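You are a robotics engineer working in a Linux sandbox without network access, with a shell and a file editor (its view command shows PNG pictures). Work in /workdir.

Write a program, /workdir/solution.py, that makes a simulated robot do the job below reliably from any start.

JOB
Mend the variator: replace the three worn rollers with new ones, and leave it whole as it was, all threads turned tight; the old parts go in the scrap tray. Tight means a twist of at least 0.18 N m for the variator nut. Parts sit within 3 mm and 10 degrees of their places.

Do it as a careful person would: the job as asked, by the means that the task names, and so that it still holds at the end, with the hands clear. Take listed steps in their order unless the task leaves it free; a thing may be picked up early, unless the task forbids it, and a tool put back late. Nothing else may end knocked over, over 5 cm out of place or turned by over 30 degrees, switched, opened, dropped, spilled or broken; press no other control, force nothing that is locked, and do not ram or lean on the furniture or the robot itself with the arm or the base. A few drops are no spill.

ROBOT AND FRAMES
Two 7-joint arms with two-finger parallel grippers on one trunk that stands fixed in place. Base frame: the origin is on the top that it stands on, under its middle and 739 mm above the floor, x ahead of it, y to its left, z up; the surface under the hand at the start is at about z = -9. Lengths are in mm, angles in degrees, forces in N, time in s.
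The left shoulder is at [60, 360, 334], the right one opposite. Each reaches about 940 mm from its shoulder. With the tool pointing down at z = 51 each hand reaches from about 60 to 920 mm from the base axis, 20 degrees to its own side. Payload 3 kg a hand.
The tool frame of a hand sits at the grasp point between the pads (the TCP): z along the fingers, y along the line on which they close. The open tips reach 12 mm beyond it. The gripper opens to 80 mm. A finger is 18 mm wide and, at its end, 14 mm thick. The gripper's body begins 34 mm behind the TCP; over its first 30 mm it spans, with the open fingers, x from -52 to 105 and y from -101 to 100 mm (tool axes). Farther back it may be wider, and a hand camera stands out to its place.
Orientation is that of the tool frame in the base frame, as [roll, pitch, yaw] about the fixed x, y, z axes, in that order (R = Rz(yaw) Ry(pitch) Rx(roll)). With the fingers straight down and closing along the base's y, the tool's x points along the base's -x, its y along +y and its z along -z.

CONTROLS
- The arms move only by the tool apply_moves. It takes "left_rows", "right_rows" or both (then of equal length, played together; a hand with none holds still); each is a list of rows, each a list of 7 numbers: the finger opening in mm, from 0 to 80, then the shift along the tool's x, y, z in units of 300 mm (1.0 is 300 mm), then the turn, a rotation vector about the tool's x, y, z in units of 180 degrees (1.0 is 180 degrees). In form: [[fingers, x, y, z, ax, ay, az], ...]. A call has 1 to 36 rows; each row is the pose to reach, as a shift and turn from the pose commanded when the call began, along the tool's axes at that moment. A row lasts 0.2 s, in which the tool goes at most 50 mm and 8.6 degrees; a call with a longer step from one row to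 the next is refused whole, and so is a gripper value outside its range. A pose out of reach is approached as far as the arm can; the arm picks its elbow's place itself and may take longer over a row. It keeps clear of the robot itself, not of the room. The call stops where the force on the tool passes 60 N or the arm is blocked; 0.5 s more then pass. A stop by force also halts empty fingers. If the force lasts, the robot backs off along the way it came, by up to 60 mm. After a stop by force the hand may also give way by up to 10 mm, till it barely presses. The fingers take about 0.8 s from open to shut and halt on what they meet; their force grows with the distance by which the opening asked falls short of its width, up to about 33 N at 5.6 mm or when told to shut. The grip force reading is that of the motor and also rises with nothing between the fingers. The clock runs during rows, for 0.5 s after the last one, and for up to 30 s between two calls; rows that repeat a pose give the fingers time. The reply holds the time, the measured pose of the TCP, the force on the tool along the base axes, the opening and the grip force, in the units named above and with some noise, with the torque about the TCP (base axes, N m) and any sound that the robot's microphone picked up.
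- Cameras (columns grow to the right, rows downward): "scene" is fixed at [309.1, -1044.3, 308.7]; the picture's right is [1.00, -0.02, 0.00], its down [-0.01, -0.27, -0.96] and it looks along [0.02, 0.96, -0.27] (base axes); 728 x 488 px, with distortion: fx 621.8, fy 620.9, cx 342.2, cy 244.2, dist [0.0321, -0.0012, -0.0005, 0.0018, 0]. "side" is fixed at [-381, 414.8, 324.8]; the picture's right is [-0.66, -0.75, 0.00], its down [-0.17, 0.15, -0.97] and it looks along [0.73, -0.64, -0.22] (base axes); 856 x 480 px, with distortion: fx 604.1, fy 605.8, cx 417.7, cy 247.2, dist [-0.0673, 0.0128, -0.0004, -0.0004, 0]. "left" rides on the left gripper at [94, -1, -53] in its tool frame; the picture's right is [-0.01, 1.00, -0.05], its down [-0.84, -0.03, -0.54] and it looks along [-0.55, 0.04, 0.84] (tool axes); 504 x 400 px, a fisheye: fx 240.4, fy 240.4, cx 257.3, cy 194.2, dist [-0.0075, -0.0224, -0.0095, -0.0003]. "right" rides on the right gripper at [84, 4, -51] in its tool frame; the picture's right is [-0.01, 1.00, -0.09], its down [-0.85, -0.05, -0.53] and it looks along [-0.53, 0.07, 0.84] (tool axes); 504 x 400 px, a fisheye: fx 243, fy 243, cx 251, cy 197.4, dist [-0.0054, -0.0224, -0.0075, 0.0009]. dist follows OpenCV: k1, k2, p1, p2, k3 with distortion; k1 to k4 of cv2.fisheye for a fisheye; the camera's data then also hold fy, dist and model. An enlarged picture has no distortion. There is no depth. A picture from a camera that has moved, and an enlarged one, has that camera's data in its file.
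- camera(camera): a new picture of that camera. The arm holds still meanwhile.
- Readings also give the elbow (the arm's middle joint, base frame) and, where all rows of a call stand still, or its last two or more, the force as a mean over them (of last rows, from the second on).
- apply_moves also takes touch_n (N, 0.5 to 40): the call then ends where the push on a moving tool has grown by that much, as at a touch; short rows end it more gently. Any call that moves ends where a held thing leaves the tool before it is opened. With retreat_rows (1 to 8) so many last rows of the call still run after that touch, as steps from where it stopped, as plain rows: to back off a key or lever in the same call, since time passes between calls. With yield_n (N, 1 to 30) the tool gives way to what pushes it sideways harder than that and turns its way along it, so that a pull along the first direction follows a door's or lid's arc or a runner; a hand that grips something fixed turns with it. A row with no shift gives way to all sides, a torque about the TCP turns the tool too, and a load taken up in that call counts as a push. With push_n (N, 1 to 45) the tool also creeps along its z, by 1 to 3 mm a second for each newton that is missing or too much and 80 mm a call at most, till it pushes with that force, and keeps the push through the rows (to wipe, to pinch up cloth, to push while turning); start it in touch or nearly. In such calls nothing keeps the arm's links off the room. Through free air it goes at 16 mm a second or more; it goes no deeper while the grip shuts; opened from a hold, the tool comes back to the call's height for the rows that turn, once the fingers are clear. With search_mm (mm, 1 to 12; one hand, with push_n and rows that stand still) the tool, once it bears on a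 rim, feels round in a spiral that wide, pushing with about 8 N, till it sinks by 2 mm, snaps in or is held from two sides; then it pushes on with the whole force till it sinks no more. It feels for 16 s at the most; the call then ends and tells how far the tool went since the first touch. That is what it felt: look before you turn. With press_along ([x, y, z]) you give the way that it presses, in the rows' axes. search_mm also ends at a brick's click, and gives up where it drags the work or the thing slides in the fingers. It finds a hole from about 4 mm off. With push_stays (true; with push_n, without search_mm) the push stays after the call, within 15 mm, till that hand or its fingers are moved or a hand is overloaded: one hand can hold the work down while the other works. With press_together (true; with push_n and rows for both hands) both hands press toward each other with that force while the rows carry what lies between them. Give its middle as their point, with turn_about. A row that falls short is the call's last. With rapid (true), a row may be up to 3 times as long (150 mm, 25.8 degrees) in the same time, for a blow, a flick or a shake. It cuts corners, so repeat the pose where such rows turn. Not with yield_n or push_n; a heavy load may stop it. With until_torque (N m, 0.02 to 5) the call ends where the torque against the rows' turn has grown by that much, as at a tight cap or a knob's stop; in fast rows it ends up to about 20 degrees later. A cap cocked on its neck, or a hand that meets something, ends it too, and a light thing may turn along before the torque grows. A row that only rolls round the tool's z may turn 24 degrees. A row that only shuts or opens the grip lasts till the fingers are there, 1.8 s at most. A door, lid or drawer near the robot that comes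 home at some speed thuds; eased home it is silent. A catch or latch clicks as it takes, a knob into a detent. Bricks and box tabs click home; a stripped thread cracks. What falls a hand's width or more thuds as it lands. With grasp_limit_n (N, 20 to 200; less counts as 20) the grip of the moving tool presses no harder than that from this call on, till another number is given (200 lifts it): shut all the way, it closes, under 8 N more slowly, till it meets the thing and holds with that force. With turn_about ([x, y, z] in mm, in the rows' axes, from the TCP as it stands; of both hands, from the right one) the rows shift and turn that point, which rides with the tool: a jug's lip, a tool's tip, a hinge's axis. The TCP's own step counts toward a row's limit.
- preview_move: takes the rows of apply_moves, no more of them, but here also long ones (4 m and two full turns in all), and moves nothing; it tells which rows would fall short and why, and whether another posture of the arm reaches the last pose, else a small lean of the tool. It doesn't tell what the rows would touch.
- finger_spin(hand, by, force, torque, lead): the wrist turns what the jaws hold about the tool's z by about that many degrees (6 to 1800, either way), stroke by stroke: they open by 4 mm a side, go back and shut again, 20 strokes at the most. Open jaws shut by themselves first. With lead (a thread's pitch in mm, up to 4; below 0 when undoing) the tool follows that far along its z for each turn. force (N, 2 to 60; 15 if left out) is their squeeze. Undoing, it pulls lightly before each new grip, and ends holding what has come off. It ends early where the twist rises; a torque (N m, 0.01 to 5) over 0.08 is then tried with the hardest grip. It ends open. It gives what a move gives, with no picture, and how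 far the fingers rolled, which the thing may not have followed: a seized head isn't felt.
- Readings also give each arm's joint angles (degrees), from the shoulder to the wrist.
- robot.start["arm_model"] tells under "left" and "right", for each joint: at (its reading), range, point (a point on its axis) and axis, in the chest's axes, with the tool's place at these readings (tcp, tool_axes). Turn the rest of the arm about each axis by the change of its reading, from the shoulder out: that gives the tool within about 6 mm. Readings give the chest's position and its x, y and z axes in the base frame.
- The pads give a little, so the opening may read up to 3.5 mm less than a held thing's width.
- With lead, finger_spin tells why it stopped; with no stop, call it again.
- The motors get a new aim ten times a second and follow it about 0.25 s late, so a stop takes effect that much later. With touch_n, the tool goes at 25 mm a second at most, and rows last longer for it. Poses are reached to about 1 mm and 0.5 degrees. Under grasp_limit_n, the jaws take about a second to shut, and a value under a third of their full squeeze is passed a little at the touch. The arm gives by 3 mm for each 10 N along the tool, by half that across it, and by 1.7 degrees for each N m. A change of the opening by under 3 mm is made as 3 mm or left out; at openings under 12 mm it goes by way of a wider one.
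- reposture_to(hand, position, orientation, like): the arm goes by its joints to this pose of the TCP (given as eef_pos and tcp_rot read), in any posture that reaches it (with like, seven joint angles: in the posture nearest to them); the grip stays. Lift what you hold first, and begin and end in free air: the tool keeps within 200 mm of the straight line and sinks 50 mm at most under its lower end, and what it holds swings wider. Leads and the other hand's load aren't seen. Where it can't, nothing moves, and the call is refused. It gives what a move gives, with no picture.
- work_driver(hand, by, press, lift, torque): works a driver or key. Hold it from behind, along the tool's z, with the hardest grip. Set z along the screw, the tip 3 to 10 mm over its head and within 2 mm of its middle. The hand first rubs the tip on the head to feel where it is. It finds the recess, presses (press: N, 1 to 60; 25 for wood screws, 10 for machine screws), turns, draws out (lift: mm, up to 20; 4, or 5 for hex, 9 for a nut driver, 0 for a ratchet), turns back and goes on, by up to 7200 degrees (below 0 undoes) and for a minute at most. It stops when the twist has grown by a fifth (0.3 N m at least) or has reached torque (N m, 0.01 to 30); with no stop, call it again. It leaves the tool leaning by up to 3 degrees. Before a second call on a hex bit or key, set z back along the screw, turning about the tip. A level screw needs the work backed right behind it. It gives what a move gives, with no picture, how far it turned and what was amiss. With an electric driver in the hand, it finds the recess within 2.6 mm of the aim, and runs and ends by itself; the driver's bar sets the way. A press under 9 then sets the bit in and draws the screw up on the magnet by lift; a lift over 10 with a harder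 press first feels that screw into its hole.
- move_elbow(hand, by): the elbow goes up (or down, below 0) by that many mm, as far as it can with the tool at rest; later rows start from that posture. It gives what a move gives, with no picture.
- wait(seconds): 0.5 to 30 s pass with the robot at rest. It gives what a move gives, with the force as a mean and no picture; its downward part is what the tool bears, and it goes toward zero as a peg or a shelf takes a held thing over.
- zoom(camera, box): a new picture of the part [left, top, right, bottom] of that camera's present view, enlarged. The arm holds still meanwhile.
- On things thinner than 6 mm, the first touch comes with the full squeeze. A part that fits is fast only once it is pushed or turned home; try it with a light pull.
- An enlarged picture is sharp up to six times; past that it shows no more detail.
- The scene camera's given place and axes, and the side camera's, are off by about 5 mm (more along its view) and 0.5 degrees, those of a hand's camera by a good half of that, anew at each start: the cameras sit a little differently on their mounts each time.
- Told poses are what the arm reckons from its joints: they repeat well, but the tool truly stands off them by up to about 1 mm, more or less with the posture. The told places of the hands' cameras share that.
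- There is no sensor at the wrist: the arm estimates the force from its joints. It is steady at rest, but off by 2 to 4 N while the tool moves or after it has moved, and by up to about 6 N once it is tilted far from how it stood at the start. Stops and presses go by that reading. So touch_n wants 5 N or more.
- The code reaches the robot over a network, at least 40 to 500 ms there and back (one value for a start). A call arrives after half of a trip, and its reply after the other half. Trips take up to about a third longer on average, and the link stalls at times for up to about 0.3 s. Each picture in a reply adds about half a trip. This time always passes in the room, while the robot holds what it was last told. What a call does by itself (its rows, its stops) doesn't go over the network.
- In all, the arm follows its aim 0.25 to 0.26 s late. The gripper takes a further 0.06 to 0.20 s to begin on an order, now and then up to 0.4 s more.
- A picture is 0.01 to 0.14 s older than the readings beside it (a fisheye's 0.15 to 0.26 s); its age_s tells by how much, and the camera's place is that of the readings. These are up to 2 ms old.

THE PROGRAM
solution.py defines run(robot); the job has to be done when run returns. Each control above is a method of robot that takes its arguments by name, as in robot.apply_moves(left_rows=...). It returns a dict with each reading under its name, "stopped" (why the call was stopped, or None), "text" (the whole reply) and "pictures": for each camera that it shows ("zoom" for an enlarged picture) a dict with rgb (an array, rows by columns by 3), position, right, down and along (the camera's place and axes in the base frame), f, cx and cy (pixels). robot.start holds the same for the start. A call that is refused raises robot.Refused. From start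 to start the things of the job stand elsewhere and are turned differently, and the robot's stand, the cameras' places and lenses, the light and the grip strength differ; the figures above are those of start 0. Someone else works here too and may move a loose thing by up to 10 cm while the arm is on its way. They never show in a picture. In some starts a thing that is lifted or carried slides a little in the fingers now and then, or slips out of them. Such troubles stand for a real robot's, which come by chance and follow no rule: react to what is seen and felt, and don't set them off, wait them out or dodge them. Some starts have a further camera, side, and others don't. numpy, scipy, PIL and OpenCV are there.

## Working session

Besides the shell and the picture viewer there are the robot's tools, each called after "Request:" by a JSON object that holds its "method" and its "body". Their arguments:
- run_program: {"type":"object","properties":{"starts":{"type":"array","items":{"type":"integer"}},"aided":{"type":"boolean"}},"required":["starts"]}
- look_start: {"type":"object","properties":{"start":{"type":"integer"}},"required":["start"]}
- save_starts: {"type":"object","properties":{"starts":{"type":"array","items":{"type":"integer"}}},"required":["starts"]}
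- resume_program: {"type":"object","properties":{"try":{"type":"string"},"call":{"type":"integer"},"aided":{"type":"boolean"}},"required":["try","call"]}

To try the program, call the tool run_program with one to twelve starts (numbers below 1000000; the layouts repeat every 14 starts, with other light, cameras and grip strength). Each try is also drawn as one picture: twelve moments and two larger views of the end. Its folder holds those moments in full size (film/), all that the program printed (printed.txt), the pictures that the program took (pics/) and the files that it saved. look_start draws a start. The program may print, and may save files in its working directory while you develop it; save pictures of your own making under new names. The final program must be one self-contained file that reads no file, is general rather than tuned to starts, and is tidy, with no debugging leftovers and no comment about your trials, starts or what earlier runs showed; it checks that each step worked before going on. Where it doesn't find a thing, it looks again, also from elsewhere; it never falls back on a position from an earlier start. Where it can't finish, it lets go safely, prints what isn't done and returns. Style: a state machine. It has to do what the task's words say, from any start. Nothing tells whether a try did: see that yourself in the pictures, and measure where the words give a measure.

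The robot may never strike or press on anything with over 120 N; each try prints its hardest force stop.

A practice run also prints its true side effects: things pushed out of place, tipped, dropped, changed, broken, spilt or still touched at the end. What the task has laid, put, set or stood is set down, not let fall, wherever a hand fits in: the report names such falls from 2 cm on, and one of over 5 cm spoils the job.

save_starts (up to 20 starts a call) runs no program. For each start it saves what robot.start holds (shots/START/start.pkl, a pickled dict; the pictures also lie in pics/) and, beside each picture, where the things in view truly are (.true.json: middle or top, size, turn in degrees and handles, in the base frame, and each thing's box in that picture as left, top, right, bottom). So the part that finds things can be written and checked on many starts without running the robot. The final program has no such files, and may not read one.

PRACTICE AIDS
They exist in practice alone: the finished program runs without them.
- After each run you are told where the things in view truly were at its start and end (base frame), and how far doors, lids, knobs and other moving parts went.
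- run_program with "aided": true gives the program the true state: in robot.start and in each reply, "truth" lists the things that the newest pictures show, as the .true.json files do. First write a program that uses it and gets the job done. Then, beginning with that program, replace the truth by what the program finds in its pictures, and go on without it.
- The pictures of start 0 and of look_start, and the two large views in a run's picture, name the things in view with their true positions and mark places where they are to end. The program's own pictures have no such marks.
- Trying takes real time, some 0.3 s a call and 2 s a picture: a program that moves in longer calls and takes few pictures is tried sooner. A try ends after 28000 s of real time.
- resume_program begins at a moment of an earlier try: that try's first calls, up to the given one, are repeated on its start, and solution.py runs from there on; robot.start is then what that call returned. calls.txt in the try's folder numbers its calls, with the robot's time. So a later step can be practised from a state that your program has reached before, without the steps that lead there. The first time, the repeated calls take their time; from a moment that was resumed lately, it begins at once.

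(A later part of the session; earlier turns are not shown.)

```bash
cd /workdir && cat dev/p1_vision.py
```

```text
"""Mends a variator.

The left hand takes off the nut, washer, gear and ramp plate and lays them on the roller
board, swaps the worn rollers for new ones, stacks the parts again and tightens the nut.
Things are found with the hand cameras: roughly by colour, then by fitting their edges.
Lengths are in mm and angles in degrees.
"""
import itertools
import math
from collections import Counter
from contextlib import suppress
from dataclasses import dataclass
from enum import Enum, auto

import cv2
import numpy as np
from scipy.optimize import least_squares
from scipy.spatial.transform import Rotation


# ------------------------------------------------------------------------------ geometry

UP = np.array([0.0, 0.0, 1.0])


def about(axis, angle):
    return Rotation.from_euler(axis, angle, degrees=True).as_matrix()


def from_vector(vector):
    return Rotation.from_rotvec(vector, degrees=True).as_matrix()


def to_vector(matrix):
    return Rotation.from_matrix(matrix).as_rotvec(degrees=True)


def heading(vector):
    return math.degrees(math.atan2(vector[1], vector[0]))


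def nearest_turn(angle, wanted, period=360.0):
    """The angle plus as many periods as bring it nearest to the wanted one."""
    return angle + period * round((wanted - angle) / period)


def apart(a, b):
    """Level distance between two points."""
    return math.hypot(a[0] - b[0], a[1] - b[1])


class Pose:
    """A frame: its origin p, and its axes as the columns of R."""

    def __init__(self, p=(0, 0, 0), R=None):
        self.p = np.array(p, float)
        self.R = np.eye(3) if R is None else R

    def __matmul__(self, other):
        return Pose(self.p + self.R @ other.p, self.R @ other.R)

    def inverse(self):
        return Pose(-self.R.T @ self.p, self.R.T)

    def place(self, points):
        return np.asarray(points, float) @ self.R.T + self.p

    def shifted(self, shift):
        return Pose(self.p + shift, self.R)

    def raised(self, height):
        return self.shifted(UP * height)

    def at_height(self, z):
        return self.raised(z - self.p[2])

    def turned(self, axis, angle):
        return Pose(self.p, self.R @ about(axis, angle))

    def levelled(self):
        return Pose(self.p, about("z", self.yaw))

    @property
    def yaw(self):
        return heading((self.R[0, 0] + self.R[1, 1], self.R[1, 0] - self.R[0, 1]))

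    @property
    def tilt(self):
        return math.degrees(math.acos(np.clip(self.R[2, 2], -1, 1)))


# ------------------------------------------------------------------ the variator's design

def circle(radius, z, count):
    """Points on a level circle, and the tangents there."""
    a = np.arange(count) * 2 * math.pi / count
    return (np.c_[radius * np.cos(a), radius * np.sin(a), np.full(count, z)],
            np.c_[-np.sin(a), np.cos(a), np.zeros(count)])


def lines(start, end, count, angles, mirrored=False):
    """Points and tangents of a line that repeats at these angles about z."""
    start, span = np.array(start, float), np.subtract(end, start)
    points = start + span * ((np.arange(count)[:, None] + 0.5) / count)
    tangents = np.tile(span / np.linalg.norm(span), (count, 1))
    copies = [about("z", angle) @ np.diag([1, side, 1])
              for angle in angles for side in ((1, -1) if mirrored else (1,))]
    return np.vstack([points @ c.T for c in copies]), np.vstack([tangents @ c.T for c in copies])


def drum(radius, bottom, top):
    """Points that outline a cylinder on the z axis."""
    return np.vstack([circle(radius, bottom, 16)[0], circle(radius, top, 16)[0]])


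class Shape:
    """A thing's edges, and the cylinders (radius, bottom, top) on its axis that hide them.

    A tube is a cylinder whose outline counts as an edge too. All of them are given in the
    frame lie, if there is one.
    """

    def __init__(self, scale, curves, solids=(), tube=None, lie=None):
        self.points = scale * np.vstack([curve[0] for curve in curves])
        self.tangents = np.vstack([curve[1] for curve in curves])
        self.solids = scale * np.array(solids, float).reshape(-1, 3)
        self.tube = None if tube is None else scale * np.array(tube)
        self.lie = lie or Pose()
        self.middle = self.lie.place(self.points.mean(0))
        self.extent = np.linalg.norm(self.points - self.points.mean(0), axis=1).max()

    def seen_from(self, eye):
        """The edge points, and their tangents, that an eye at this place can see."""
        eye = self.lie.inverse().place(eye)
        rays = eye - self.points
        rise = np.where(np.abs(rays[:, 2]) < 1e-6, 1e-6, rays[:, 2])
        closest = -(self.points * rays)[:, :2].sum(1) / ((rays[:, :2] ** 2).sum(1) + 1e-9)
        seen = np.ones(len(rays), bool)
        for radius, bottom, top in self.solids:
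            ends = (np.array([[bottom], [top]]) - self.points[:, 2]) / rise
            enter, leave = np.maximum(ends.min(0), 0), ends.max(0)
            inner = self.points + np.minimum(np.maximum(closest, enter), leave)[:, None] * rays
            seen &= (leave <= enter) | (np.hypot(inner[:, 0], inner[:, 1]) > radius)
        curves = [(self.points[seen], self.tangents[seen])]
        if self.tube is not None and apart(eye, (0, 0)) > 3 * self.tube[0]:
            radius, bottom, top = self.tube
            side = math.degrees(math.acos(radius / apart(eye, (0, 0))))
            curves.append(lines((radius, 0, bottom), (radius, 0, top), 12,
                                (heading(eye) - side, heading(eye) + side)))
        points, tangents = map(np.vstack, zip(*curves))
        return self.lie.place(points), tangents @ self.lie.R.T


@dataclass(eq=False)
class Part:
    """A loose part. Its frame sits in the middle of its underside."""
    name: str
    shape: Shape
    period: float   # the turn after which it looks the same
    grip: float     # the hand's yaw against the part's, in an upright grip
    seat: float     # height of its underside over the variator's foot
    height: float
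    radius: float
    width: float    # across the faces that are gripped
    tips: float     # height of the finger tips over its underside in that grip

    @property
    def patch(self):
        """Points at which its colour is taken."""
        return drum(4, 0.6 * self.height, 0.8 * self.height)

    def turns(self, pose):
        """The pose, turned in small steps to all the ways that the part can look."""
        count = math.ceil(self.period * self.radius / 70)
        return [pose.turned("z", self.period * (k - count // 2) / count) for k in range(count)]

    def outline(self, pose, margin=0.0):
        return pose.place(drum(self.radius + margin, 0, self.height))

    def grasp(self, pose, yaw, lean=0.0):
        """The tool's pose in a grip from above, at about this yaw."""
        tips = pose.p + UP * (self.tips + abs(PAD_CORNER[0] * math.sin(math.radians(lean))))
        yaw = nearest_turn(pose.yaw + self.grip, yaw, self.period)
        if self.name == "plate":
            yaw = nearest_turn(pose.yaw, yaw, HUB_FACET)
        return pointing(tips, yaw, lean, UP * FINGER_TIP)


FINGER_TIP = 12.2
PAD_CORNER = (-9.0, 0.0, FINGER_TIP)
STACK = ("plate", "gear", "washer", "nut")
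SEATS = (0, 60, 120, 180, 240, 300)
POSTS = (30, 150, 270)
HUB_FACET = 18          # the plate's hub has flats this far apart, and rolls onto them in a grip


class Design:
    """The variator's dimensions at a given scale. Its frame sits on the table, under the shaft."""

    def __init__(self, scale):
        self.scale = scale
        self.shaft_top, self.pitch, self.roller_length = 93.6 * scale, 1.8 * scale, 14.6 * scale
        self.foot = scale * np.array([145, 145, 12.3])
        self.board = scale * np.array([213, 222, 8.9])
        self.board_edges = Shape(scale, [lines((106.5, -105, 8.9), (106.5, 105, 8.9), 32, (0, 180)),
                                         lines((111, -100, 8.9), (111, 100, 8.9), 32, (90, 270))])
        self.bulk = scale * np.vstack([drum(59, 35, 49), drum(52, 51, 61), drum(6, 71, 94)])

        def plate(z):
            top = z + 7.45
            return [circle(51.15, z + 2.45, 72), circle(42.1, z + 5.75, 60),
                    lines((41, 6.85, top), (51.3, 6.85, top), 6, POSTS, True),
                    lines((41, 2.5, top), (51.3, 2.5, top), 4, POSTS, True),
                    lines((41, 2.5, top), (41, 6.85, top), 3, POSTS, True)]

        def part(name, shape, period, grip, *sizes):
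            return Part(name, shape, period, grip, *(scale * size for size in sizes))

        teeth = range(0, 360, 15)
        hub = [circle(13.6, 16.0, 30), circle(6.9, 16.1, 20)]
        gear = [lines((19.3, 0.75, 8.6), (16.4, 1.6, 8.6), 2, teeth, True),
                lines((19.3, -0.5, 8.6), (19.3, 0.5, 8.6), 1, teeth), circle(6.9, 8.5, 36)]
        washer = [circle(13.6, 4.8, 56), circle(6.9, 4.8, 32)]
        nut = [lines((9.34, -5, 9.65), (9.34, 5, 9.65), 9, SEATS), circle(6.2, 9.65, 32)]
        self.parts = {p.name: p for p in (
            part("plate", Shape(scale, plate(0) + hub, [(13.1, 6, 15.7)]),
                 120, 30, 52.2, 16.2, 51.5, 27.3, 7.5),
            part("gear", Shape(scale, gear), 15, 7.5, 68.5, 8.6, 19.3, 38.6, 1.2),
            part("washer", Shape(scale, washer), 1, 0, 77.1, 4.9, 13.7, 27.2, 0.7),
            part("nut", Shape(scale, nut), 60, 30, 82.0, 9.65, 10.8, 18.7, 2.2))}

        ends = [circle(radius, side * z, count) for side in (-1, 1)
                for radius, z, count in ((9.4, 7.0, 40), (6.2, 7.3, 16))]
        lying, standing = (Shape(scale, ends, [(9.35, -6.95, 6.95)], (9.7, -6, 6), lie) for lie in
                           (Pose(UP * 9.7 * scale, about("x", -90)), Pose(UP * 7.3 * scale)))
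        self.roller = part("roller", lying, 180, 90, 35.7, 19.4, 12.2, 19.4, 4.5)
        self.standing_roller = part("roller", standing, 1, 0, 35.7, 14.6, 9.7, 19.4, 4.5)

        body = [lines((72.4, -68, 11.8), (72.4, 68, 11.8), 32, (0, 90, 180, 270)),
                circle(58.8, 35.3, 72), circle(55.8, 49, 72), circle(53.05, 49, 72),
                circle(4.84, 93.6, 24)]
        solids = [(58, 32, 34.8), (5.8, 51, 91)]
        inside = [circle(9.37, 54.8, 20), lines((50, -7, 48.5), (50, 7, 48.5), 3, SEATS),
                  lines((26, 8.65, 44.1), (48, 8.65, 44.1), 5, SEATS, True),
                  lines((26, 10.75, 44.1), (48, 10.75, 44.1), 5, SEATS, True),
                  lines((45, 2, 58.8), (52.15, 2, 58.8), 4, POSTS, True),
                  lines((45, 2, 50.3), (45, 2, 58.8), 3, POSTS, True),
                  lines((52.15, 2, 50.3), (52.15, 2, 58.8), 3, POSTS, True)]
        self.variator = [Shape(scale, body + inside, solids + [(55.3, 32, 42), (9.1, 41, 54.3)])]
        solids += [(55.3, 32, 48.5), (50.5, 52.3, 54.3), (41.5, 52.3, 57.6)]
        for name in STACK:
            p = self.parts[name]
            solids.append((p.width / 2 / scale, p.seat / scale, (p.seat + p.height) / scale))
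            self.variator.append(Shape(scale, body + plate(52.3), solids))

    def seat(self, angle):
        """The pose of a roller in the seat at this angle. A lying roller's y is its axis."""
        return Pose(R=about("z", angle)) @ Pose((31.8 * self.scale, 0, self.roller.seat))


# ------------------------------------------------------------------------------ pictures

def project(lens, points):
    """Pixels of points that are given in a camera's frame."""
    flat, depth = points[..., :2], points[..., 2:]
    if lens.get("model") == "fisheye":
        radius = np.linalg.norm(flat, axis=-1, keepdims=True) + 1e-9
        angle = np.minimum(np.arctan2(radius, depth), 1.3)
        bend = 1 + sum(k * angle ** (2 * i + 2) for i, k in enumerate(lens["dist"]))
        flat = flat / radius * angle * bend
    else:
        flat = flat / np.maximum(depth, 1.0)
    return flat * (lens["f"], lens.get("fy", lens["f"])) + (lens["cx"], lens["cy"])


def camera_pose(picture):
    axes = np.column_stack([picture["right"], picture["down"], picture["along"]])
    return Pose(picture["position"], Rotation.from_matrix(axes).as_matrix())


def sample(image, pixels, method=cv2.INTER_LINEAR, border=cv2.BORDER_REPLICATE):
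    pixels = pixels.astype(np.float32)
    return cv2.remap(image, pixels[..., 0], pixels[..., 1], method, borderMode=border)


def edge_field(tone):
    """For each pixel the doubled direction across its edge, as a complex number up to 1 long."""
    slope = (cv2.Sobel(tone, -1, 1, 0) + 1j * cv2.Sobel(tone, -1, 0, 1)) / 8
    doubled = (slope ** 2).sum(2)
    return doubled / (np.abs(doubled) + 0.009 ** 2)


class View:
    """A hand camera's picture, with the poses of camera and tool and the pixels that count."""

    def __init__(self, picture, camera, tool, opening):
        self.picture, self.camera, self.tool = picture, camera, tool
        self.rgb = np.asarray(picture["rgb"], np.float32)
        self.tone = cv2.GaussianBlur(np.sqrt(self.rgb / 255), (0, 0), 0.9)
        self.open = np.zeros(self.rgb.shape[:2], np.uint8)
        self.open[3:-3, 3:-3] = 1
        half = opening / 2
        for side in (1, -1):
            for outline in (((-0.5, -8), (15, -8), (-0.5, 12.5), (15, 12.5)),
                            ((4, -6), (17, -6), (10, -36), (29, -36))):
                self.hide(tool.place([(x, side * (half + y), z)
                                      for y, z in outline for x in (-10, 10)]))
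        for y in range(-100, 100, 25):
            self.hide(tool.place(list(itertools.product((-25, 25), (y, y + 25), (-33, -60)))))

    def hide(self, points):
        hull = cv2.convexHull(np.clip(self.pixels(points), -9000, 9000).astype(np.int32))
        cv2.fillConvexPoly(self.open, hull, 0)

    def pixels(self, points):
        return project(self.picture, self.camera.inverse().place(points))

    def shows(self, pixels):
        return sample(self.open, pixels, cv2.INTER_NEAREST, cv2.BORDER_CONSTANT) > 0

    def colour(self, points):
        """The median colour at these points, or None if they are hidden."""
        pixels = self.pixels(points)[None]
        colours = sample(self.rgb, pixels)[self.shows(pixels)]
        return np.median(colours, axis=0) if len(colours) else None

    def at_any_size(self, pose):
        """Poses along the line of sight, for a thing whose true size is not known yet."""
        return [pose.shifted((pose.p - self.camera.p) * percent / 100)
                for percent in (4, 2, 6, 0, 8, -2, 10, -4, 12)]

    def edges(self, shape, pose):
        """A shape's visible edge points, their tangents, their pixels and the normals there."""
        points, tangents = shape.seen_from(pose.inverse().place(self.camera.p))
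        pixels = self.pixels(pose.place(points))
        along = self.pixels(pose.place(points + 0.1 * tangents)) - pixels
        normals = along[:, ::-1] * (-1, 1) / (np.linalg.norm(along, axis=1, keepdims=True) + 1e-9)
        shown = self.shows(pixels[None])[0]
        return points[shown], tangents[shown], pixels[shown], normals[shown]


class Chart:
    """A square patch of a view, redrawn to scale on the x-y plane of a frame."""

    def __init__(self, view, frame, half, cell):
        self.frame, self.cell, self.middle = frame, cell, math.ceil(half / cell)
        self.points = self.point(*np.indices((2 * self.middle + 1,) * 2))
        pixels = view.pixels(self.points)
        self.rgb, self.open = sample(view.rgb, pixels), view.shows(pixels)
        self.tone = cv2.GaussianBlur(sample(view.tone, pixels), (0, 0), 0.6)

    def point(self, row, column):
        cells = np.stack([column - self.middle, row - self.middle, 0 * row], -1)
        return self.frame.place(cells * self.cell)

    def contrast(self):
        """How much each cell differs from what is usual around it."""
        usual = cv2.medianBlur((255 * self.tone).astype(np.uint8), 31) / 255
        return np.linalg.norm(self.tone - usual, axis=2)


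# ------------------------------------------------------------------------ finding things

BLUE, RED, YELLOW = (2, 0), (0, 1), (1, 2)      # the two channels whose ratio tells the colour


def ramp(values, low, high):
    return np.clip((values - low) / (high - low), 0, 1).astype(np.float32)


def tint(rgb, channel, other):
    return np.log((rgb[..., channel] + 4) / (rgb[..., other] + 4))


def peaks(scores, count, spacing):
    """The rows and columns of the highest scores that lie this many cells apart."""
    scores = scores.astype(np.float32)
    for _ in range(count):
        row, column = np.unravel_index(scores.argmax(), scores.shape)
        yield row, column
        cv2.circle(scores, (int(column), int(row)), int(spacing), -9, -1)


def find_slabs(view, middle, half, colour, size, hole=0.0, count=1):
    """Boxes of a colour, with a round thing on them if a hole is given: (score, pose)."""
    chart, top = (Chart(view, Pose(middle).raised(z), half, 2.5) for z in (0, size[2]))
    shown = (chart.open & top.open).astype(np.float32)
    tints = [tint(layer.rgb, *colour) for layer in (chart, top)]
    coloured = ramp(np.minimum(*tints) - np.percentile(tints[0][chart.open], 40), 0.17, 0.4) * shown
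    reach = int(math.hypot(*size[:2]) / 2 / chart.cell) + 10
    y, x = (np.indices((2 * reach + 1,) * 2) - reach) * chart.cell

    def share(region, least):
        kernel = region.astype(np.float32) / region.sum()
        sums = [cv2.filter2D(a, -1, kernel, borderType=cv2.BORDER_CONSTANT)
                for a in (coloured, shown)]
        return sums[0] / np.maximum(sums[1], least)

    core = share(np.hypot(x, y) < 0.7 * hole, 0.3) if hole else 0
    yaws = range(0, 90 if size[0] == size[1] else 180, 3)
    scores = []
    for yaw in yaws:
        c, s = math.cos(math.radians(yaw)), math.sin(math.radians(yaw))
        beyond = np.maximum(abs(c * x + s * y) - size[0] / 2, abs(c * y - s * x) - size[1] / 2)
        scores.append(share((abs(beyond + 10) < 10) & (np.hypot(x, y) >= hole), 0.7)
                      - share(abs(beyond - 8) < 8, 0.3) - core)
    best, turn = np.max(scores, 0), np.argmax(scores, 0)
    return [(best[cell], Pose(chart.point(*cell), about("z", yaws[turn[cell]])))
            for cell in peaks(best, count, 30)]


def find_blobs(view, middle, half, radius, count):
    """The places where something of about this radius stands out from what is around it."""
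    chart = Chart(view, Pose(middle), half, radius / 5)
    odd = ramp(chart.contrast(), 0.03, 0.25)
    distance = np.hypot(*(np.indices((21, 21)) - 10))
    core, ring = distance <= 4, abs(distance - 9) <= 1
    scores = cv2.filter2D(odd, -1, core / core.sum() - 1.5 * ring / ring.sum()) * chart.open
    return [chart.point(*cell) for cell in peaks(scores, count, 8) if scores[cell] > 0.12]


def search(view, shape, guesses, radius, cell, count=1):
    """Slides each guessed pose over the level within a radius; gives the best-matching poses."""
    middle = guesses[0].place(shape.middle)
    chart = Chart(view, Pose(middle), radius + 1.6 * shape.extent + 10, cell)
    field = (edge_field(chart.tone) * chart.open).astype(np.complex64)
    span = int(radius / cell)
    eye = view.camera.p

    def on_chart(points):
        landed = eye + (points - eye) * ((middle[2] - eye[2]) / (points[:, 2:] - eye[2]))
        return (landed - middle)[:, :2] / cell + chart.middle

    scores = []
    for guess in guesses:
        points, tangents = shape.seen_from(guess.inverse().place(eye))
        spots = on_chart(guess.place(points))
        along = (on_chart(guess.place(points + 0.1 * tangents)) - spots) @ (1, 1j)
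        wanted = (-np.exp(-2j * np.angle(along))).astype(np.complex64)
        total = np.zeros((2 * span + 1,) * 2, np.float32)
        for (x, y), direction in zip(np.rint(spots).astype(int), wanted):
            if span <= min(x, y) and max(x, y) < len(field) - span:
                total += (field[y - span:y + span + 1, x - span:x + span + 1] * direction).real
        scores.append(total / len(points))
    best, which = np.max(scores, 0), np.argmax(scores, 0)
    return [guesses[which[row, column]].shifted(cell * np.array([column - span, row - span, 0]))
            for row, column in peaks(best, count, 2 / cell)]


def edge_offsets(view, pixels, normals, reach):
    """How far along each normal the nearest clear edge lies, in pixels, and how clear it is."""
    steps = np.arange(-math.ceil(reach) - 1, math.ceil(reach) + 1.1, 0.5)
    line = pixels[:, None] + steps[:, None] * normals[:, None]
    sideways = (normals[:, ::-1] * (-1, 1))[:, None]
    profile = sum(sample(view.tone, line + k * sideways, cv2.INTER_CUBIC) for k in (-1.5, 0, 1.5))
    slope = np.linalg.norm(profile[:, 2:] - profile[:, :-2], axis=2) / 3
    before, here, after, steps = slope[:, :-2], slope[:, 1:-1], slope[:, 2:], steps[2:-2]
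    merit = here * (here > before) * (here >= after) * np.exp(-(steps / reach) ** 2)
    best = np.arange(len(pixels)), merit.argmax(1)
    curve = np.minimum(before[best] - 2 * here[best] + after[best], -1e-9)
    offsets = steps[best[1]] + np.clip(0.25 * (before[best] - after[best]) / curve, -0.3, 0.3)
    return offsets, ramp(merit[best], 0.004, 0.02)


def refine(view, shape, pose, spread, axes=None):
    """Fits a shape's edges to a view: (the share of them that is seen, the pose).

    spread tells how far the pose may be off along and about each of the given axes.
    """
    axes = np.eye(3) if axes is None else axes
    pivot = pose.place(shape.middle)
    stiffness = np.diag(1 / np.array(spread, float) ** 2)
    per_mm = view.picture["f"] / max(view.camera.inverse().place(pivot)[2], 1.0)

    def moved(change):
        turn = from_vector(axes @ change[3:])
        return Pose(pivot + axes @ change[:3] + turn @ (pose.p - pivot), turn @ pose.R)

    change = np.zeros(6)
    for reach in (2.0, 1.4, 1.0, 0.7, 0.5, 0.4):
        points, _, pixels, normals = view.edges(shape, moved(change))
        if len(points) < 20:
            return 0.0, pose
        reach = max(reach * per_mm, 1.5)
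        offsets, clear = edge_offsets(view, pixels, normals, reach)

        def misses(trial):
            return ((view.pixels(moved(trial).place(points)) - pixels) * normals).sum(1) - offsets

        for _ in range(3):
            miss = misses(change)
            slopes = np.column_stack([(misses(change + d) - miss) * 100 for d in np.eye(6) / 100])
            weighted = slopes.T * clear / (1 + (3 * miss / reach) ** 2) / (0.3 * per_mm) ** 2
            change = change - np.linalg.solve(weighted @ slopes + stiffness,
                                              weighted @ miss + stiffness @ change)
    points, _, pixels, normals = view.edges(shape, moved(change))
    if len(points) < 20:
        return 0.0, pose
    columns, rows = np.rint(pixels).astype(int).T
    agreement = edge_field(view.tone)[rows, columns] * np.conj(normals @ (1, 1j)) ** 2
    return float(agreement.real.mean()), moved(change)


def match(view, shape, guesses, radius, spread, axes=None, cell=0.4):
    """The best fit of a shape near any of the guessed poses: (score, pose)."""
    fits = [refine(view, shape, pose, spread, axes)
            for pose in search(view, shape, guesses, radius, cell, count=3)]
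    return max(fits, key=lambda fit: fit[0])


def calibrate(mount, sightings):
    """The camera's true mount and the variator's scale and pose, from views all round it.

    Each sighting is a view, and the pose in it of the design at scale 1.
    """
    tip = Pose(UP * Design(1.0).shaft_top)
    first = sightings[0][1] @ tip

    def unpack(v):
        return (mount @ Pose(v[:3], from_vector(v[3:6])), 1 + v[6],
                Pose(first.p + v[7:10], from_vector(v[10:]) @ first.R))

    def misses(v):
        true_mount, scale, top = unpack(v)
        rows = [v[:3] / (1.5, 1.5, 8.0), v[3:6] / 0.3]
        for view, pose in sightings:
            seen = view.camera.inverse() @ pose @ tip
            seen = view.tool @ true_mount @ Pose(scale * seen.p, seen.R)
            rows += [(seen.p - top.p) / 0.3, to_vector(seen.R @ top.R.T) / 0.15]
        return np.concatenate(rows)

    true_mount, scale, top = unpack(least_squares(misses, np.zeros(13), loss="soft_l1").x)
    return true_mount, scale, top.levelled().raised(-scale * tip.p[2])
```

```bash
cd /workdir && cat dev/p2_arm.py
```

```text
# ------------------------------------------------------------------------------- the arms

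class Setback(Exception):
    """A step did not work; the job takes stock and tries again."""


class OutOfReach(Setback):
    """The arm finds no posture for a pose."""


def pointing(place, yaw, lean=0.0, point=(0, 0, 0)):
    """The pose that puts a point of the tool at a place, with the fingers down.

    The hand's camera faces the yaw, and a lean lifts it.
    """
    axes = about("z", yaw) @ np.diag([-1.0, 1.0, -1.0]) @ about("y", lean)
    return Pose(place - axes @ point, axes)


def facing(tool):
    return heading(tool.R[:, 1]) - 90


def leaning(tool):
    return math.degrees(math.asin(tool.R[2, 0]))


def gap(a, b):
    """The distance and the angle between two poses."""
    return np.linalg.norm(a.p - b.p), np.linalg.norm(to_vector(a.R.T @ b.R))


def between(start, end, step, turn=8.0):
    """Poses that lead straight from one to another, at most a step and a turn apart."""
    distance, angle = gap(start, end)
    count = max(1, math.ceil(distance / step), math.ceil(angle / turn))
    swing = to_vector(start.R.T @ end.R)
    return [Pose(start.p + share * (end.p - start.p), start.R @ from_vector(share * swing))
            for share in np.arange(1, count + 1) / count]


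def in_way(tool, opening, points):
    """Whether any of the points lies where the fingers or the gripper's body would be."""
    x, y, z = tool.inverse().place(points).T
    fingers = (abs(x) < 11) & (abs(y) < opening / 2 + 15.5) & (z < FINGER_TIP + 1)
    return (fingers | (abs(x - 28) < 84) & (abs(y) < 105) & (z < -30)).any()


class Arm:
    """One arm with its gripper and its camera."""

    STRIDE = 30.0       # length of a row in free air
    TOUCH = 7.0         # the rise in force that counts as a touch

    def __init__(self, robot, side, space):
        self.robot, self.side, self.space = robot, side, space
        self.headroom = 380.0
        self.read(robot.start)
        self.opening = 80.0
        self.lens = robot.start["pictures"][side]
        self.mount = self.pose.inverse() @ camera_pose(self.lens)
        model = robot.start["arm_model"][side]
        self.shoulder = np.add(robot.start["chest position"], model["point"][0])
        self.sense = 1 if side == "left" else -1
        self.twists = sorted(self.sense * end for end in model["range"][6])

    def read(self, reply):
        def reading(name):
            return reply[f"{self.side}_{name}"]

        self.pose = Pose(reading("eef_pos"), about("xyz", reading("tcp_rot")))
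        self.width, self.joints = reading("width"), reading("joint angles")
        self.push, self.torque = reading("contact_force")[2], reading("moment")[2]

    def rows(self, poses):
        steps = [self.pose.inverse() @ pose for pose in poses]
        return [[self.opening, *(step.p / 300), *(to_vector(step.R) / 180)] for step in steps]

    def send(self, rows, **limits):
        """Plays rows; tells whether they ran to their end."""
        reply = self.robot.apply_moves(**{f"{self.side}_rows": np.array(rows).tolist()}, **limits)
        self.read(reply)
        return not reply["stopped"]

    def reaches(self, poses):
        try:
            reply = self.robot.preview_move(
                **{f"{self.side}_rows": np.array(self.rows(poses)).tolist()})
        except self.robot.Refused:
            return False
        return "fall short" not in reply["text"]

    def follow(self, corners, step=STRIDE):
        """Goes through free air by way of these poses."""
        poses = [pose for start, end in zip([self.pose] + corners, corners)
                 for pose in between(start, end, step)] + corners[-1:]
        for first in range(0, len(poses), 20):
            leg = poses[first:first + 20]
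            if not self.send(self.rows(leg)) or max(gap(self.pose, leg[-1])) > 7:
                raise Setback(f"the {self.side} arm was held up")

    def move(self, goal, step=15.0):
        self.follow([goal], step)

    def creep(self, goal, step=1.5):
        """Goes slowly toward a pose; tells whether it got there without a touch."""
        while True:
            poses = between(self.pose, goal, step)
            if not self.send(self.rows(poses[:36]), touch_n=self.TOUCH):
                return False
            if len(poses) <= 36:
                return True

    def jaws(self, opening):
        self.opening = float(opening)
        self.send(self.rows([self.pose] * 2))

    def roll(self, angle, advance=0.0, step=20.0, **limits):
        """Turns about the tool's z while it advances along it; tells whether nothing stopped it."""
        count = math.ceil(abs(angle) / step)
        return self.send([[self.opening, 0, 0, share * advance / 300, 0, 0, share * angle / 180]
                          for share in np.arange(1, count + 1) / count], **limits)

    def easy_yaw(self, place):
        """The yaw at which the wrist is in the middle of its range over a place."""
        return heading(place - self.shoulder) + np.mean(self.twists)

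    def swing(self, pose, twist, swivel=0.0):
        """Goes to a pose by the joints, with about this twist of the wrist and of the upper arm."""
        azimuth = heading(pose.p - self.shoulder)
        twist = np.clip(twist, self.twists[0] + 45, self.twists[1] - 45)
        like = [-self.sense * azimuth - swivel, 10, swivel, 120, 0, 55, self.sense * twist]
        try:
            self.read(self.robot.reposture_to(
                hand=self.side, position=pose.p.tolist(), like=[float(angle) for angle in like],
                orientation=Rotation.from_matrix(pose.R).as_euler("xyz", True).tolist()))
        except self.robot.Refused:
            return False
        return max(gap(self.pose, pose)) < 5

    def approach(self, pose, height):
        """The way from the arm's free space to a pose, by way of a point at a height over it."""
        return [Pose(np.clip(pose.p, *self.space), pose.R),
                pose.at_height(max(pose.p[2], height)), pose]

    def short_cut(self, poses, height):
        """Goes straight over to the first of the poses, if the arm's posture suits them all."""
        goal = poses[0]
        twist = (self.sense * self.joints[6] + nearest_turn(facing(goal) - facing(self.pose), 0)
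                 + heading(self.pose.p - self.shoulder) - heading(goal.p - self.shoulder))
        if abs(self.joints[2]) > 50 or not self.twists[0] + 15 < twist < self.twists[1] - 15:
            return False
        start, end = self.approach(self.pose, self.headroom)[1], self.approach(goal, height)[1]
        halfway = Pose((start.p + end.p) / 2, start.R @ from_vector(to_vector(start.R.T @ end.R) / 2))
        route = [start, halfway.at_height(max(start.p[2], end.p[2])), end, goal]
        if not self.reaches(route + poses[1:]):
            return False
        self.headroom = height
        self.follow(route)
        return True

    def travel(self, options, height):
        """Goes to the first pose of an option whose poses are all in reach; gives its number."""
        if self.short_cut(options[0], height):
            return 0
        self.follow(self.approach(self.pose, self.headroom)[1::-1])
        self.headroom = height
        for swivel, (number, poses) in itertools.product((0, -35, 35), enumerate(options)):
            stage, *route = self.approach(poses[0], height)
            twist = facing(stage) - heading(poses[0].p - self.shoulder)
            for twist in dict.fromkeys(nearest_turn(twist, np.mean(self.twists) + slack)
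                                       for slack in (0, -45, 45)):
                if self.swing(stage, twist, swivel) and self.reaches(route + poses[1:]):
                    self.follow(route)
                    return number
        raise OutOfReach(f"the {self.side} arm does not reach {options[0][0].p.round()}")

    def look(self, points=None):
        """A view from the hand's camera, enlarged to the given points."""
        camera = self.pose @ self.mount
        if points is None:
            picture = self.robot.camera(camera=self.side)["pictures"][self.side]
        else:
            pixels = project(self.lens, camera.inverse().place(points))
            size = np.array(np.shape(self.lens["rgb"])[1::-1]) - 1
            low, high = np.clip(pixels.min(0), 0, size), np.clip(pixels.max(0), 0, size)
            side = np.clip((high - low).max(), 60, size.min())
            corner = np.clip((low + high - side) / 2, 0, size - side)
            box = [int(v) for v in (*corner, *(corner + side))]
            picture = self.robot.zoom(camera=self.side, box=box)["pictures"]["zoom"]
        return View(picture, camera, self.pose, self.width)
```

```bash
cd /workdir && sed -n 1,420p dev/p3_job.py
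```

```text
# ------------------------------------------------------------------------------ the bench

LEFT_SPACE = ((300, -160, 190), (370, 120, 400))
RIGHT_SPACE = ((330, -680, 200), (520, -400, 600))
RIGHT_REST = pointing((500, -670, 550), -35)
RIGHT_BASE, LEFT_BASE, TRUNK = (60, -360), (60, 360), (0, 0)
# Zones: the least distances from those three, and the greatest from the left arm's base.
WORK_ZONE = (420, 340, 260, 668)        # the hand can lean to all sides
PARK_ZONE = (305, 285, 195, 720)        # the hand can stand upright
LOOKOUTS = (((320, -90, 470), 0), ((340, 110, 430), -30), ((330, -230, 380), -10))
BENCH_MIDDLE, BENCH_HALF = (280, -100), 520
TRAY_SIZE, TRAY_FLOOR = (152, 120, 33), 3.0


def in_zone(points, zone, margin=0.0):
    """Whether these places lie in a zone, by some margin."""
    distances = np.linalg.norm(points[..., None, :2] - (LEFT_BASE, RIGHT_BASE, TRUNK), axis=-1)
    return (distances > np.add(zone[:3], margin)).all(-1) & (distances[..., 0] < zone[3] - margin)


def box(size, margin=0.0):
    """The corners of a box that stands on the origin."""
    x, y = size[0] / 2 + margin, size[1] / 2 + margin
    return np.array(list(itertools.product((-x, x), (-y, y), (0, size[2]))))


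class Bench:
    """A map of where the table and the board are bare, and of where tall things may stand."""

    CELL = 2.0

    def __init__(self, wide, close, board, variator, design):
        self.board, self.design = board, design
        frame = Pose((*BENCH_MIDDLE, board.p[2]))
        table = Chart(wide, frame, BENCH_HALF, self.CELL)
        top = Chart(close, frame.raised(design.board[2]), BENCH_HALF, self.CELL)
        wide.hide(variator.place(np.vstack([box(design.foot, 10), 1.15 * design.bulk])))
        behind_variator = table.open & ~wide.shows(wide.pixels(table.points))
        self.points = table.points
        on_board = self.under(board.place(box(design.board)))
        wood = (self.under(board.place(box(design.board, 40))) & ~on_board
                | self.under(variator.place(box(design.foot, 60))) & ~behind_variator)
        low = self.plain(table, wood, 0.2) | behind_variator | on_board
        self.bare = [low & ~on_board, self.plain(top, on_board, 0.5) & on_board]
        self.tall = ~self.broad(~self.broad(~low, 30), 150)

    def broad(self, mask, width):
        """The parts of a mask that are at least this wide."""
        square = np.ones((int(width / self.CELL) | 1,) * 2)
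        return cv2.morphologyEx(mask.astype(np.uint8), cv2.MORPH_OPEN, square) > 0

    @staticmethod
    def plain(chart, region, tolerance):
        """The cells that have the colour which is usual in a region."""
        change = np.log((chart.rgb + 4) / (np.median(chart.rgb[region & chart.open], axis=0) + 4))
        light = change.mean(2, keepdims=True)
        return ((np.linalg.norm(change - light, axis=2) < tolerance) & chart.open
                & (abs(light[..., 0] + 0.2) < 0.7) & (chart.contrast() < 0.13))

    def draw(self, shape, points):
        mask = np.zeros(shape, np.float32)
        cells = np.rint(points[:, :2] / self.CELL).astype(np.int32)
        return cv2.fillConvexPoly(mask, cv2.convexHull(cells), 1)

    def under(self, outline):
        """The cells under an outline."""
        return self.draw(self.points.shape[:2], outline - self.points[0, 0]) > 0

    def avoids(self, mask, outline):
        """For each cell whether an outline, with its origin there, keeps off the masked cells."""
        reach = math.ceil(np.abs(outline[:, :2]).max() / self.CELL)
        kernel = self.draw((2 * reach + 1,) * 2, outline + reach * self.CELL)
        return cv2.filter2D(mask.astype(np.float32), -1, kernel) < 0.5

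    def ground(self, place):
        """The point of the table or the board at a place."""
        inside = all(abs(self.board.inverse().place(place)[:2]) < self.design.board[:2] / 2)
        return np.array([*place[:2], self.board.p[2] + inside * self.design.board[2]])

    def shun(self, place):
        self.bare = [bare & ~self.under(place + drum(15, 0, 0)) for bare in self.bare]

    def nearest(self, cells, place):
        places = self.points[cells]
        return self.ground(places[np.linalg.norm(places - place, axis=1).argmin()])

    def work_place(self, variator, others, margin):
        """The nearest free place at which all of the variator's seats are in reach."""
        taken = np.any([~self.bare[0]] + [self.under(item.outline(20)) for item in others], axis=0)
        free = (self.avoids(taken, box(self.design.foot, 5) @ variator.R.T)
                & self.avoids(self.tall, drum(110, 0, 0)) & in_zone(self.points, WORK_ZONE, margin + 8))
        return Pose(self.nearest(free, variator.p), variator.R) if free.any() else None

    def spots(self, part, variator, others):
        """Free places for a part, the nearest to the variator first; their yaw is the hand's."""
        taken = self.under(variator.place(box(self.design.foot, 20)))
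        for item in others:
            taken |= self.under(item.outline(max(item.part.width / 2 + 24 - item.part.radius, 6)))
        tall = self.tall | self.under(variator.place(self.design.bulk))
        spots = []
        for yaw in (-70, -25, -115, 20, -160):
            hand = Pose(R=about("z", yaw))
            outline = np.vstack([part.outline(hand, 5),
                                 hand.place(box((18, part.width + 36, 0), 6))])
            free = (np.logical_or(*(self.avoids(taken | ~bare, outline) for bare in self.bare))
                    & self.avoids(tall, hand.place(box((162, 202, 0), 12) - (29, 0, 0)))
                    & in_zone(self.points, PARK_ZONE))
            if free.any():
                spots.append(hand.shifted(self.nearest(free, variator.p)))
        return sorted(spots, key=lambda spot: apart(spot.p, variator.p) + abs(spot.yaw + 60))


# -------------------------------------------------------------------------------- the job

WORN, NEW, ASKEW = "worn roller", "new roller", "roller that lies askew"
WORN_COUNT = 3
CLEAR = 135.0           # height over the table at which a loaded hand clears the variator
LEAN = 28.0             # with this lean the pads' corners fit beside a seated roller
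STROKE = 240.0          # turn of the wrist between two grips on the nut
PRESS = 3.5             # pressing this far down keeps the variator from turning with the nut
TWIST = 0.38            # N m; the twist asked for, and the error of the wrist's reading
ON_GROUND = (2, 2, 0.05, 0.05, 0.05, 10)
SIDEWAYS = ((0, 0.9, 0), (0, -0.9, 0))      # nudges: along the tool's x and y, and about its z
AROUND = ((1.6, 0, 0), (-1.6, 0, 0), (0, 1.6, 0), (0, -1.6, 0))
TURNED = ((0, 0, 1), (0, 0, -1), (0, 0, 2), (0, 0, -2))
PATIENCE = 4            # how often the job puts up with the same setback


class State(Enum):
    """The job's states. Each is carried out by the method of Job that has its name."""
    MAKE_ROOM = auto()
    SURVEY = auto()
    SLIDE_NEAR = auto()
    MEASURE = auto()
    UNDO_NUT = auto()
    TAKE_OFF = auto()
    LAY_DOWN = auto()
    INSPECT = auto()
    EXTRACT = auto()
    FIND_TRAY = auto()
    SCRAP = auto()
    HUNT = auto()
    FETCH = auto()
    SEAT_ROLLER = auto()
    PUT_ON = auto()
    RUN_DOWN_NUT = auto()
    TIGHTEN = auto()
    SLIDE_BACK = auto()
    RECOVER = auto()
    DONE = auto()


@dataclass(eq=False)
class Item:
    """A part off the variator. While it is held, its pose is in the tool's frame."""
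    kind: str
    part: Part
    pose: Pose
    misses: int = 0
    yaw: float = None       # the hand's, when it laid the part down

    @property
    def middle(self):
        return self.pose.place(UP * self.part.height / 2)

    def outline(self, margin=0.0):
        return self.part.outline(self.pose, margin)


class Job:
    """What is known of the work, the choice of the next state, and the states themselves."""

    def __init__(self, robot):
        self.arm = Arm(robot, "left", LEFT_SPACE)
        self.idle_arm = Arm(robot, "right", RIGHT_SPACE)
        self.design, self.table, self.measured = Design(1.0), -5.0, False
        self.variator = self.home = self.tray = self.bench = None
        self.placed = False         # the variator has been brought to where it is worked on
        self.margin = 0.0           # by which that place lies within the hand's reach
        self.level = len(STACK)     # how many parts are on the shaft
        self.seats = None           # what lies in each seat
        self.cream = None           # the colour of a good roller
        self.held, self.lying, self.last_seen = None, [], None
        self.scrapped = 0
        self.renewed = self.nut_down = self.tight = False

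    def next_state(self):
        if gap(self.idle_arm.pose, RIGHT_REST)[0] > 30:
            return State.MAKE_ROOM
        if not self.variator or not self.bench:
            return State.SURVEY
        if self.held:
            return self.state_for_load()
        if self.tight:
            return State.SLIDE_BACK if apart(self.variator.p, self.home.p) > 20 else State.DONE
        if not self.placed and not in_zone(self.variator.p, WORK_ZONE, self.margin):
            return State.SLIDE_NEAR
        if not self.measured:
            return State.MEASURE
        if self.missing():
            return State.HUNT
        if self.renewed:
            if self.level < len(STACK):
                return State.FETCH
            return State.TIGHTEN if self.nut_down else State.RUN_DOWN_NUT
        if self.level:
            return State.UNDO_NUT if self.level == len(STACK) else State.TAKE_OFF
        if not self.seats:
            return State.INSPECT
        if not self.tray:
            return State.FIND_TRAY
        return State.EXTRACT if self.seats_with(WORN, ASKEW) else State.FETCH

    def state_for_load(self):
        if self.held.kind == WORN:
            return State.SCRAP if self.tray else State.FIND_TRAY
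        if self.held.kind != self.wanted() or self.held.misses > 1:
            return State.LAY_DOWN
        if self.held.kind == NEW:
            by_its_ends = self.arm.width < self.design.roller_length + 1
            return State.SEAT_ROLLER if by_its_ends else State.LAY_DOWN
        return State.PUT_ON

    def seats_with(self, *kinds):
        return [angle for angle in SEATS if self.seats[angle] in kinds]

    def wanted(self):
        """The kind of thing to pick up from the bench next, if any."""
        if self.renewed:
            return STACK[self.level] if self.level < len(STACK) else None
        if self.seats and not self.seats_with(WORN, ASKEW):
            return WORN if self.scrapped < WORN_COUNT else NEW
        return None

    def missing(self):
        """The kinds of thing that should lie on the bench, but whose place is not known."""
        return [kind for kind in (*STACK[self.level:], self.wanted())
                if kind and all(item.kind != kind for item in self.lying)]

    # Looking

    def look(self, points=None):
        """A view past what the hand holds."""
        view = self.arm.look(points)
        if self.held:
            view.hide(self.arm.pose.place(self.held.outline(2)))
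        return view

    def lookouts(self):
        """Views of the whole bench, from one place after another."""
        for eye, yaw in LOOKOUTS:
            with suppress(OutOfReach):
                self.arm.travel([[pointing(eye, yaw, 33, self.arm.mount.p)]], 0)
                yield self.look()

    def on_table(self, view, pose):
        """The pose on the table that looks the same in a view, but for its size."""
        eye = view.camera.p
        share = (self.table - eye[2]) / (pose.p[2] - eye[2])
        return Pose(eye + share * (pose.p - eye), about("z", pose.yaw))

    def find_blue(self, wide, shape, size, hole=0.0):
        """The pose of a thing with a blue foot, and a close view of it."""
        for score, rough in find_slabs(wide, (*BENCH_MIDDLE, self.table), BENCH_HALF,
                                       BLUE, size, hole, count=3):
            if score > 0.3:
                close = self.look(rough.place(box((*size[:2], 50), 20)))
                guesses = [guess.turned("z", quarter + turn) for guess in close.at_any_size(rough)
                           for quarter in (0, 90, 180, 270) for turn in (0, -2, 2, -4, 4)]
                score, pose = match(close, shape, guesses, 14, (3, 3, 10, 1, 1, 3), cell=0.8)
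                if score > 0.5:
                    return self.on_table(close, pose), close
        return None, None

    def sight_variator(self):
        """Brings the variator's pose up to date from where the hand is; gives the view."""
        view = self.look(self.variator.place(drum(85, 10, 60)))
        places, play = ([self.variator], 0.3) if self.measured else (view.at_any_size(self.variator), 8)
        guesses = [place.turned("z", turn) for place in places for turn in range(-12, 13, 2)]
        score, pose = match(view, self.design.variator[self.level], guesses, 14,
                            (3, 3, play, 0.2, 0.2, 2), cell=0.6)
        if score < 0.5:
            self.variator, self.placed = None, False
            raise Setback("the variator is not where it was")
        self.variator = self.on_table(view, pose)
        return view

    def visit_shaft(self, yaw, back=0.0):
        """Hovers over the shaft, or some way back from it and up, and sights the variator."""
        hover = pointing(self.variator.p + UP * CLEAR, yaw, 0, (back, 0, back))
        self.arm.travel([[hover, pointing(self.variator.p + UP * 70, yaw)]], hover.p[2])
        return self.sight_variator()

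    def visit_seat(self, angle):
        """Hovers over a seat, leaning outward, and sights the variator; gives the seat's pose."""
        seat = self.variator @ self.design.seat(angle)
        grip = pointing(seat.p + UP * 10, seat.yaw, LEAN, PAD_CORNER)
        self.arm.travel([[grip.at_height(self.table + CLEAR), grip]], self.table + CLEAR)
        self.sight_variator()
        return self.variator @ self.design.seat(angle)

    def sight_on_shaft(self, name):
        """The pose of a part that is the top one on the shaft, or None if it is not seen there."""
        part, travel = self.design.parts[name], 6.0 if name == "nut" else 0.0
        guess = self.variator.raised(part.seat + travel)
        view = self.look(part.outline(guess, 12))
        score, pose = match(view, part.shape, [guess] if name == "plate" else part.turns(guess),
                            2 + 1.2 * travel, (3, 3, 0.1 + travel, 0.05, 0.05, 10), cell=0.3)
        sight = pose.place(part.shape.middle) - view.camera.p
        pose = pose.shifted(sight * ((guess.p - pose.p)[:2] @ sight[:2]) / (sight[:2] @ sight[:2]))
        in_place = apart(pose.p, guess.p) < 2.5 and abs(pose.p[2] - guess.p[2]) < 2.5 + travel
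        print("  on shaft", name, round(pose.p[2] - self.table - part.seat, 2))
        return (pose if travel else pose.at_height(guess.p[2])) if score > 0.3 and in_place else None

    def top_part(self, yaw):
        """Hovers over the shaft; gives the top part on it."""
        self.visit_shaft(yaw)
        name = STACK[self.level - 1]
        pose = self.sight_on_shaft(name)
        if not pose:
            raise Setback(f"the {name} is not seen on the shaft")
        return Item(name, self.design.parts[name], pose)

    def sight_lying(self, item, radius, least=0.42):
        """Brings a lying thing's pose up to date; tells whether it is seen within the radius."""
        view = self.look(item.outline(radius + 5))
        score, pose = match(view, item.part.shape, item.part.turns(item.pose), radius, ON_GROUND)
        if score < least or item.kind in (WORN, NEW) and item.kind != self.stuff(view, item.part, pose):
            return False
        item.pose = pose.levelled()
        return True

    def sight_load(self):
        """Brings the held thing's pose in the hand up to date."""
        item, tool = self.held, self.arm.pose
        view = self.arm.look(tool.place(item.outline(9)))
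        spread = (2, 0.5, 0.3, 0.5, 0.1 if item.kind == NEW else 3, 5)
        guesses = [tool @ item.pose] if item.kind == NEW else item.part.turns(tool @ item.pose)
        score, pose = match(view, item.part.shape, guesses, 6, spread, tool.R)
        if score < 0.35:
            item.misses += 2
            raise Setback(f"the {item.kind} has shifted in the fingers")
        item.pose = tool.inverse() @ pose

    def stuff(self, view, part, pose):
        """What the colour at a roller's place tells: a worn roller, a new one, or none."""
        colour = view.colour(pose.place(part.patch))
        if colour is None:
            return None
        red, yellow = (tint(colour, *pair) - tint(self.cream, *pair) for pair in (RED, YELLOW))
        print("  stuff", colour, round(float(red), 2), round(float(yellow), 2))
        if red > 0.12:
            return WORN if red > yellow else None
        creamy = colour[1] > 0.5 * self.cream[1] and (yellow > -0.08 or colour[1] > 240)
        return NEW if creamy else None

    # Handling

    def work_yaw(self):
        """An easy yaw at which the fingers fit between the plate's guides."""
        return nearest_turn(self.variator.yaw + 30, self.arm.easy_yaw(self.variator.p) + 30, 120)

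    def lower(self, goal, last, stage=4.0):
        """Comes down on a pose and gives the height that is left over it.

        The last part of the way goes by feel, in stages that take out the arm's drift.
        """
        self.arm.move(goal.raised(last))
        for height in np.linspace(last, 0, math.ceil(last / stage) + 1)[1:]:
            if not self.arm.creep(goal.raised(height)):
                break
        return self.arm.pose.p[2] - goal.p[2]

    def insert(self, goal, last, slack, nudges):
        """Lowers the load to within some slack of a pose; where it sticks, tries a little aside."""
        for x, y, turn in ((0, 0, 0), *nudges):
            left = self.lower(goal @ Pose((x, y, 0), about("z", turn)), last)
            self.check_load()
            if left <= slack:
                return
            last = left + 5
        self.held.misses += 1
        raise Setback(f"the {self.held.kind} does not go into its place")

    def line_up(self):
        """Sights the load; gives the tool's pose that has it on the variator's axis, at its foot."""
        self.sight_load()
        hand = self.held.pose.inverse()
        yaw = nearest_turn(self.variator.yaw, facing(self.arm.pose) - facing(hand),
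                           self.held.part.period)
        return Pose(self.variator.p, about("z", yaw)) @ hand

    def close_on(self, width, what):
        self.arm.jaws(0)
        if abs(self.arm.width + 1 - width) > 1.6:
            raise Setback(f"the fingers missed the {what}")

    def grasp(self, item, tool, width, play, last=12.0):
        """Comes down round a thing with some play, and shuts the fingers on it."""
        self.arm.jaws(width + play)
        left = self.lower(tool, last, last / 3)
        if left > 2.5:
            raise Setback(f"the fingers met something beside the {item.kind}")
        self.close_on(width, item.kind)

    def lift(self, item, height):
        """Takes a gripped thing for the hand's load, and lifts it."""
        item.pose, item.misses = self.arm.pose.inverse() @ item.pose, 0
        self.held = item
        self.arm.move(self.arm.pose.raised(height), step=6)
        self.check_load()

    def check_load(self):
        if self.arm.width < 5:
            raise Setback(f"the {self.held.kind} has slipped out of the fingers")

    def let_go(self, play, height):
        """Opens the fingers a little and draws them up; gives what they held."""
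```

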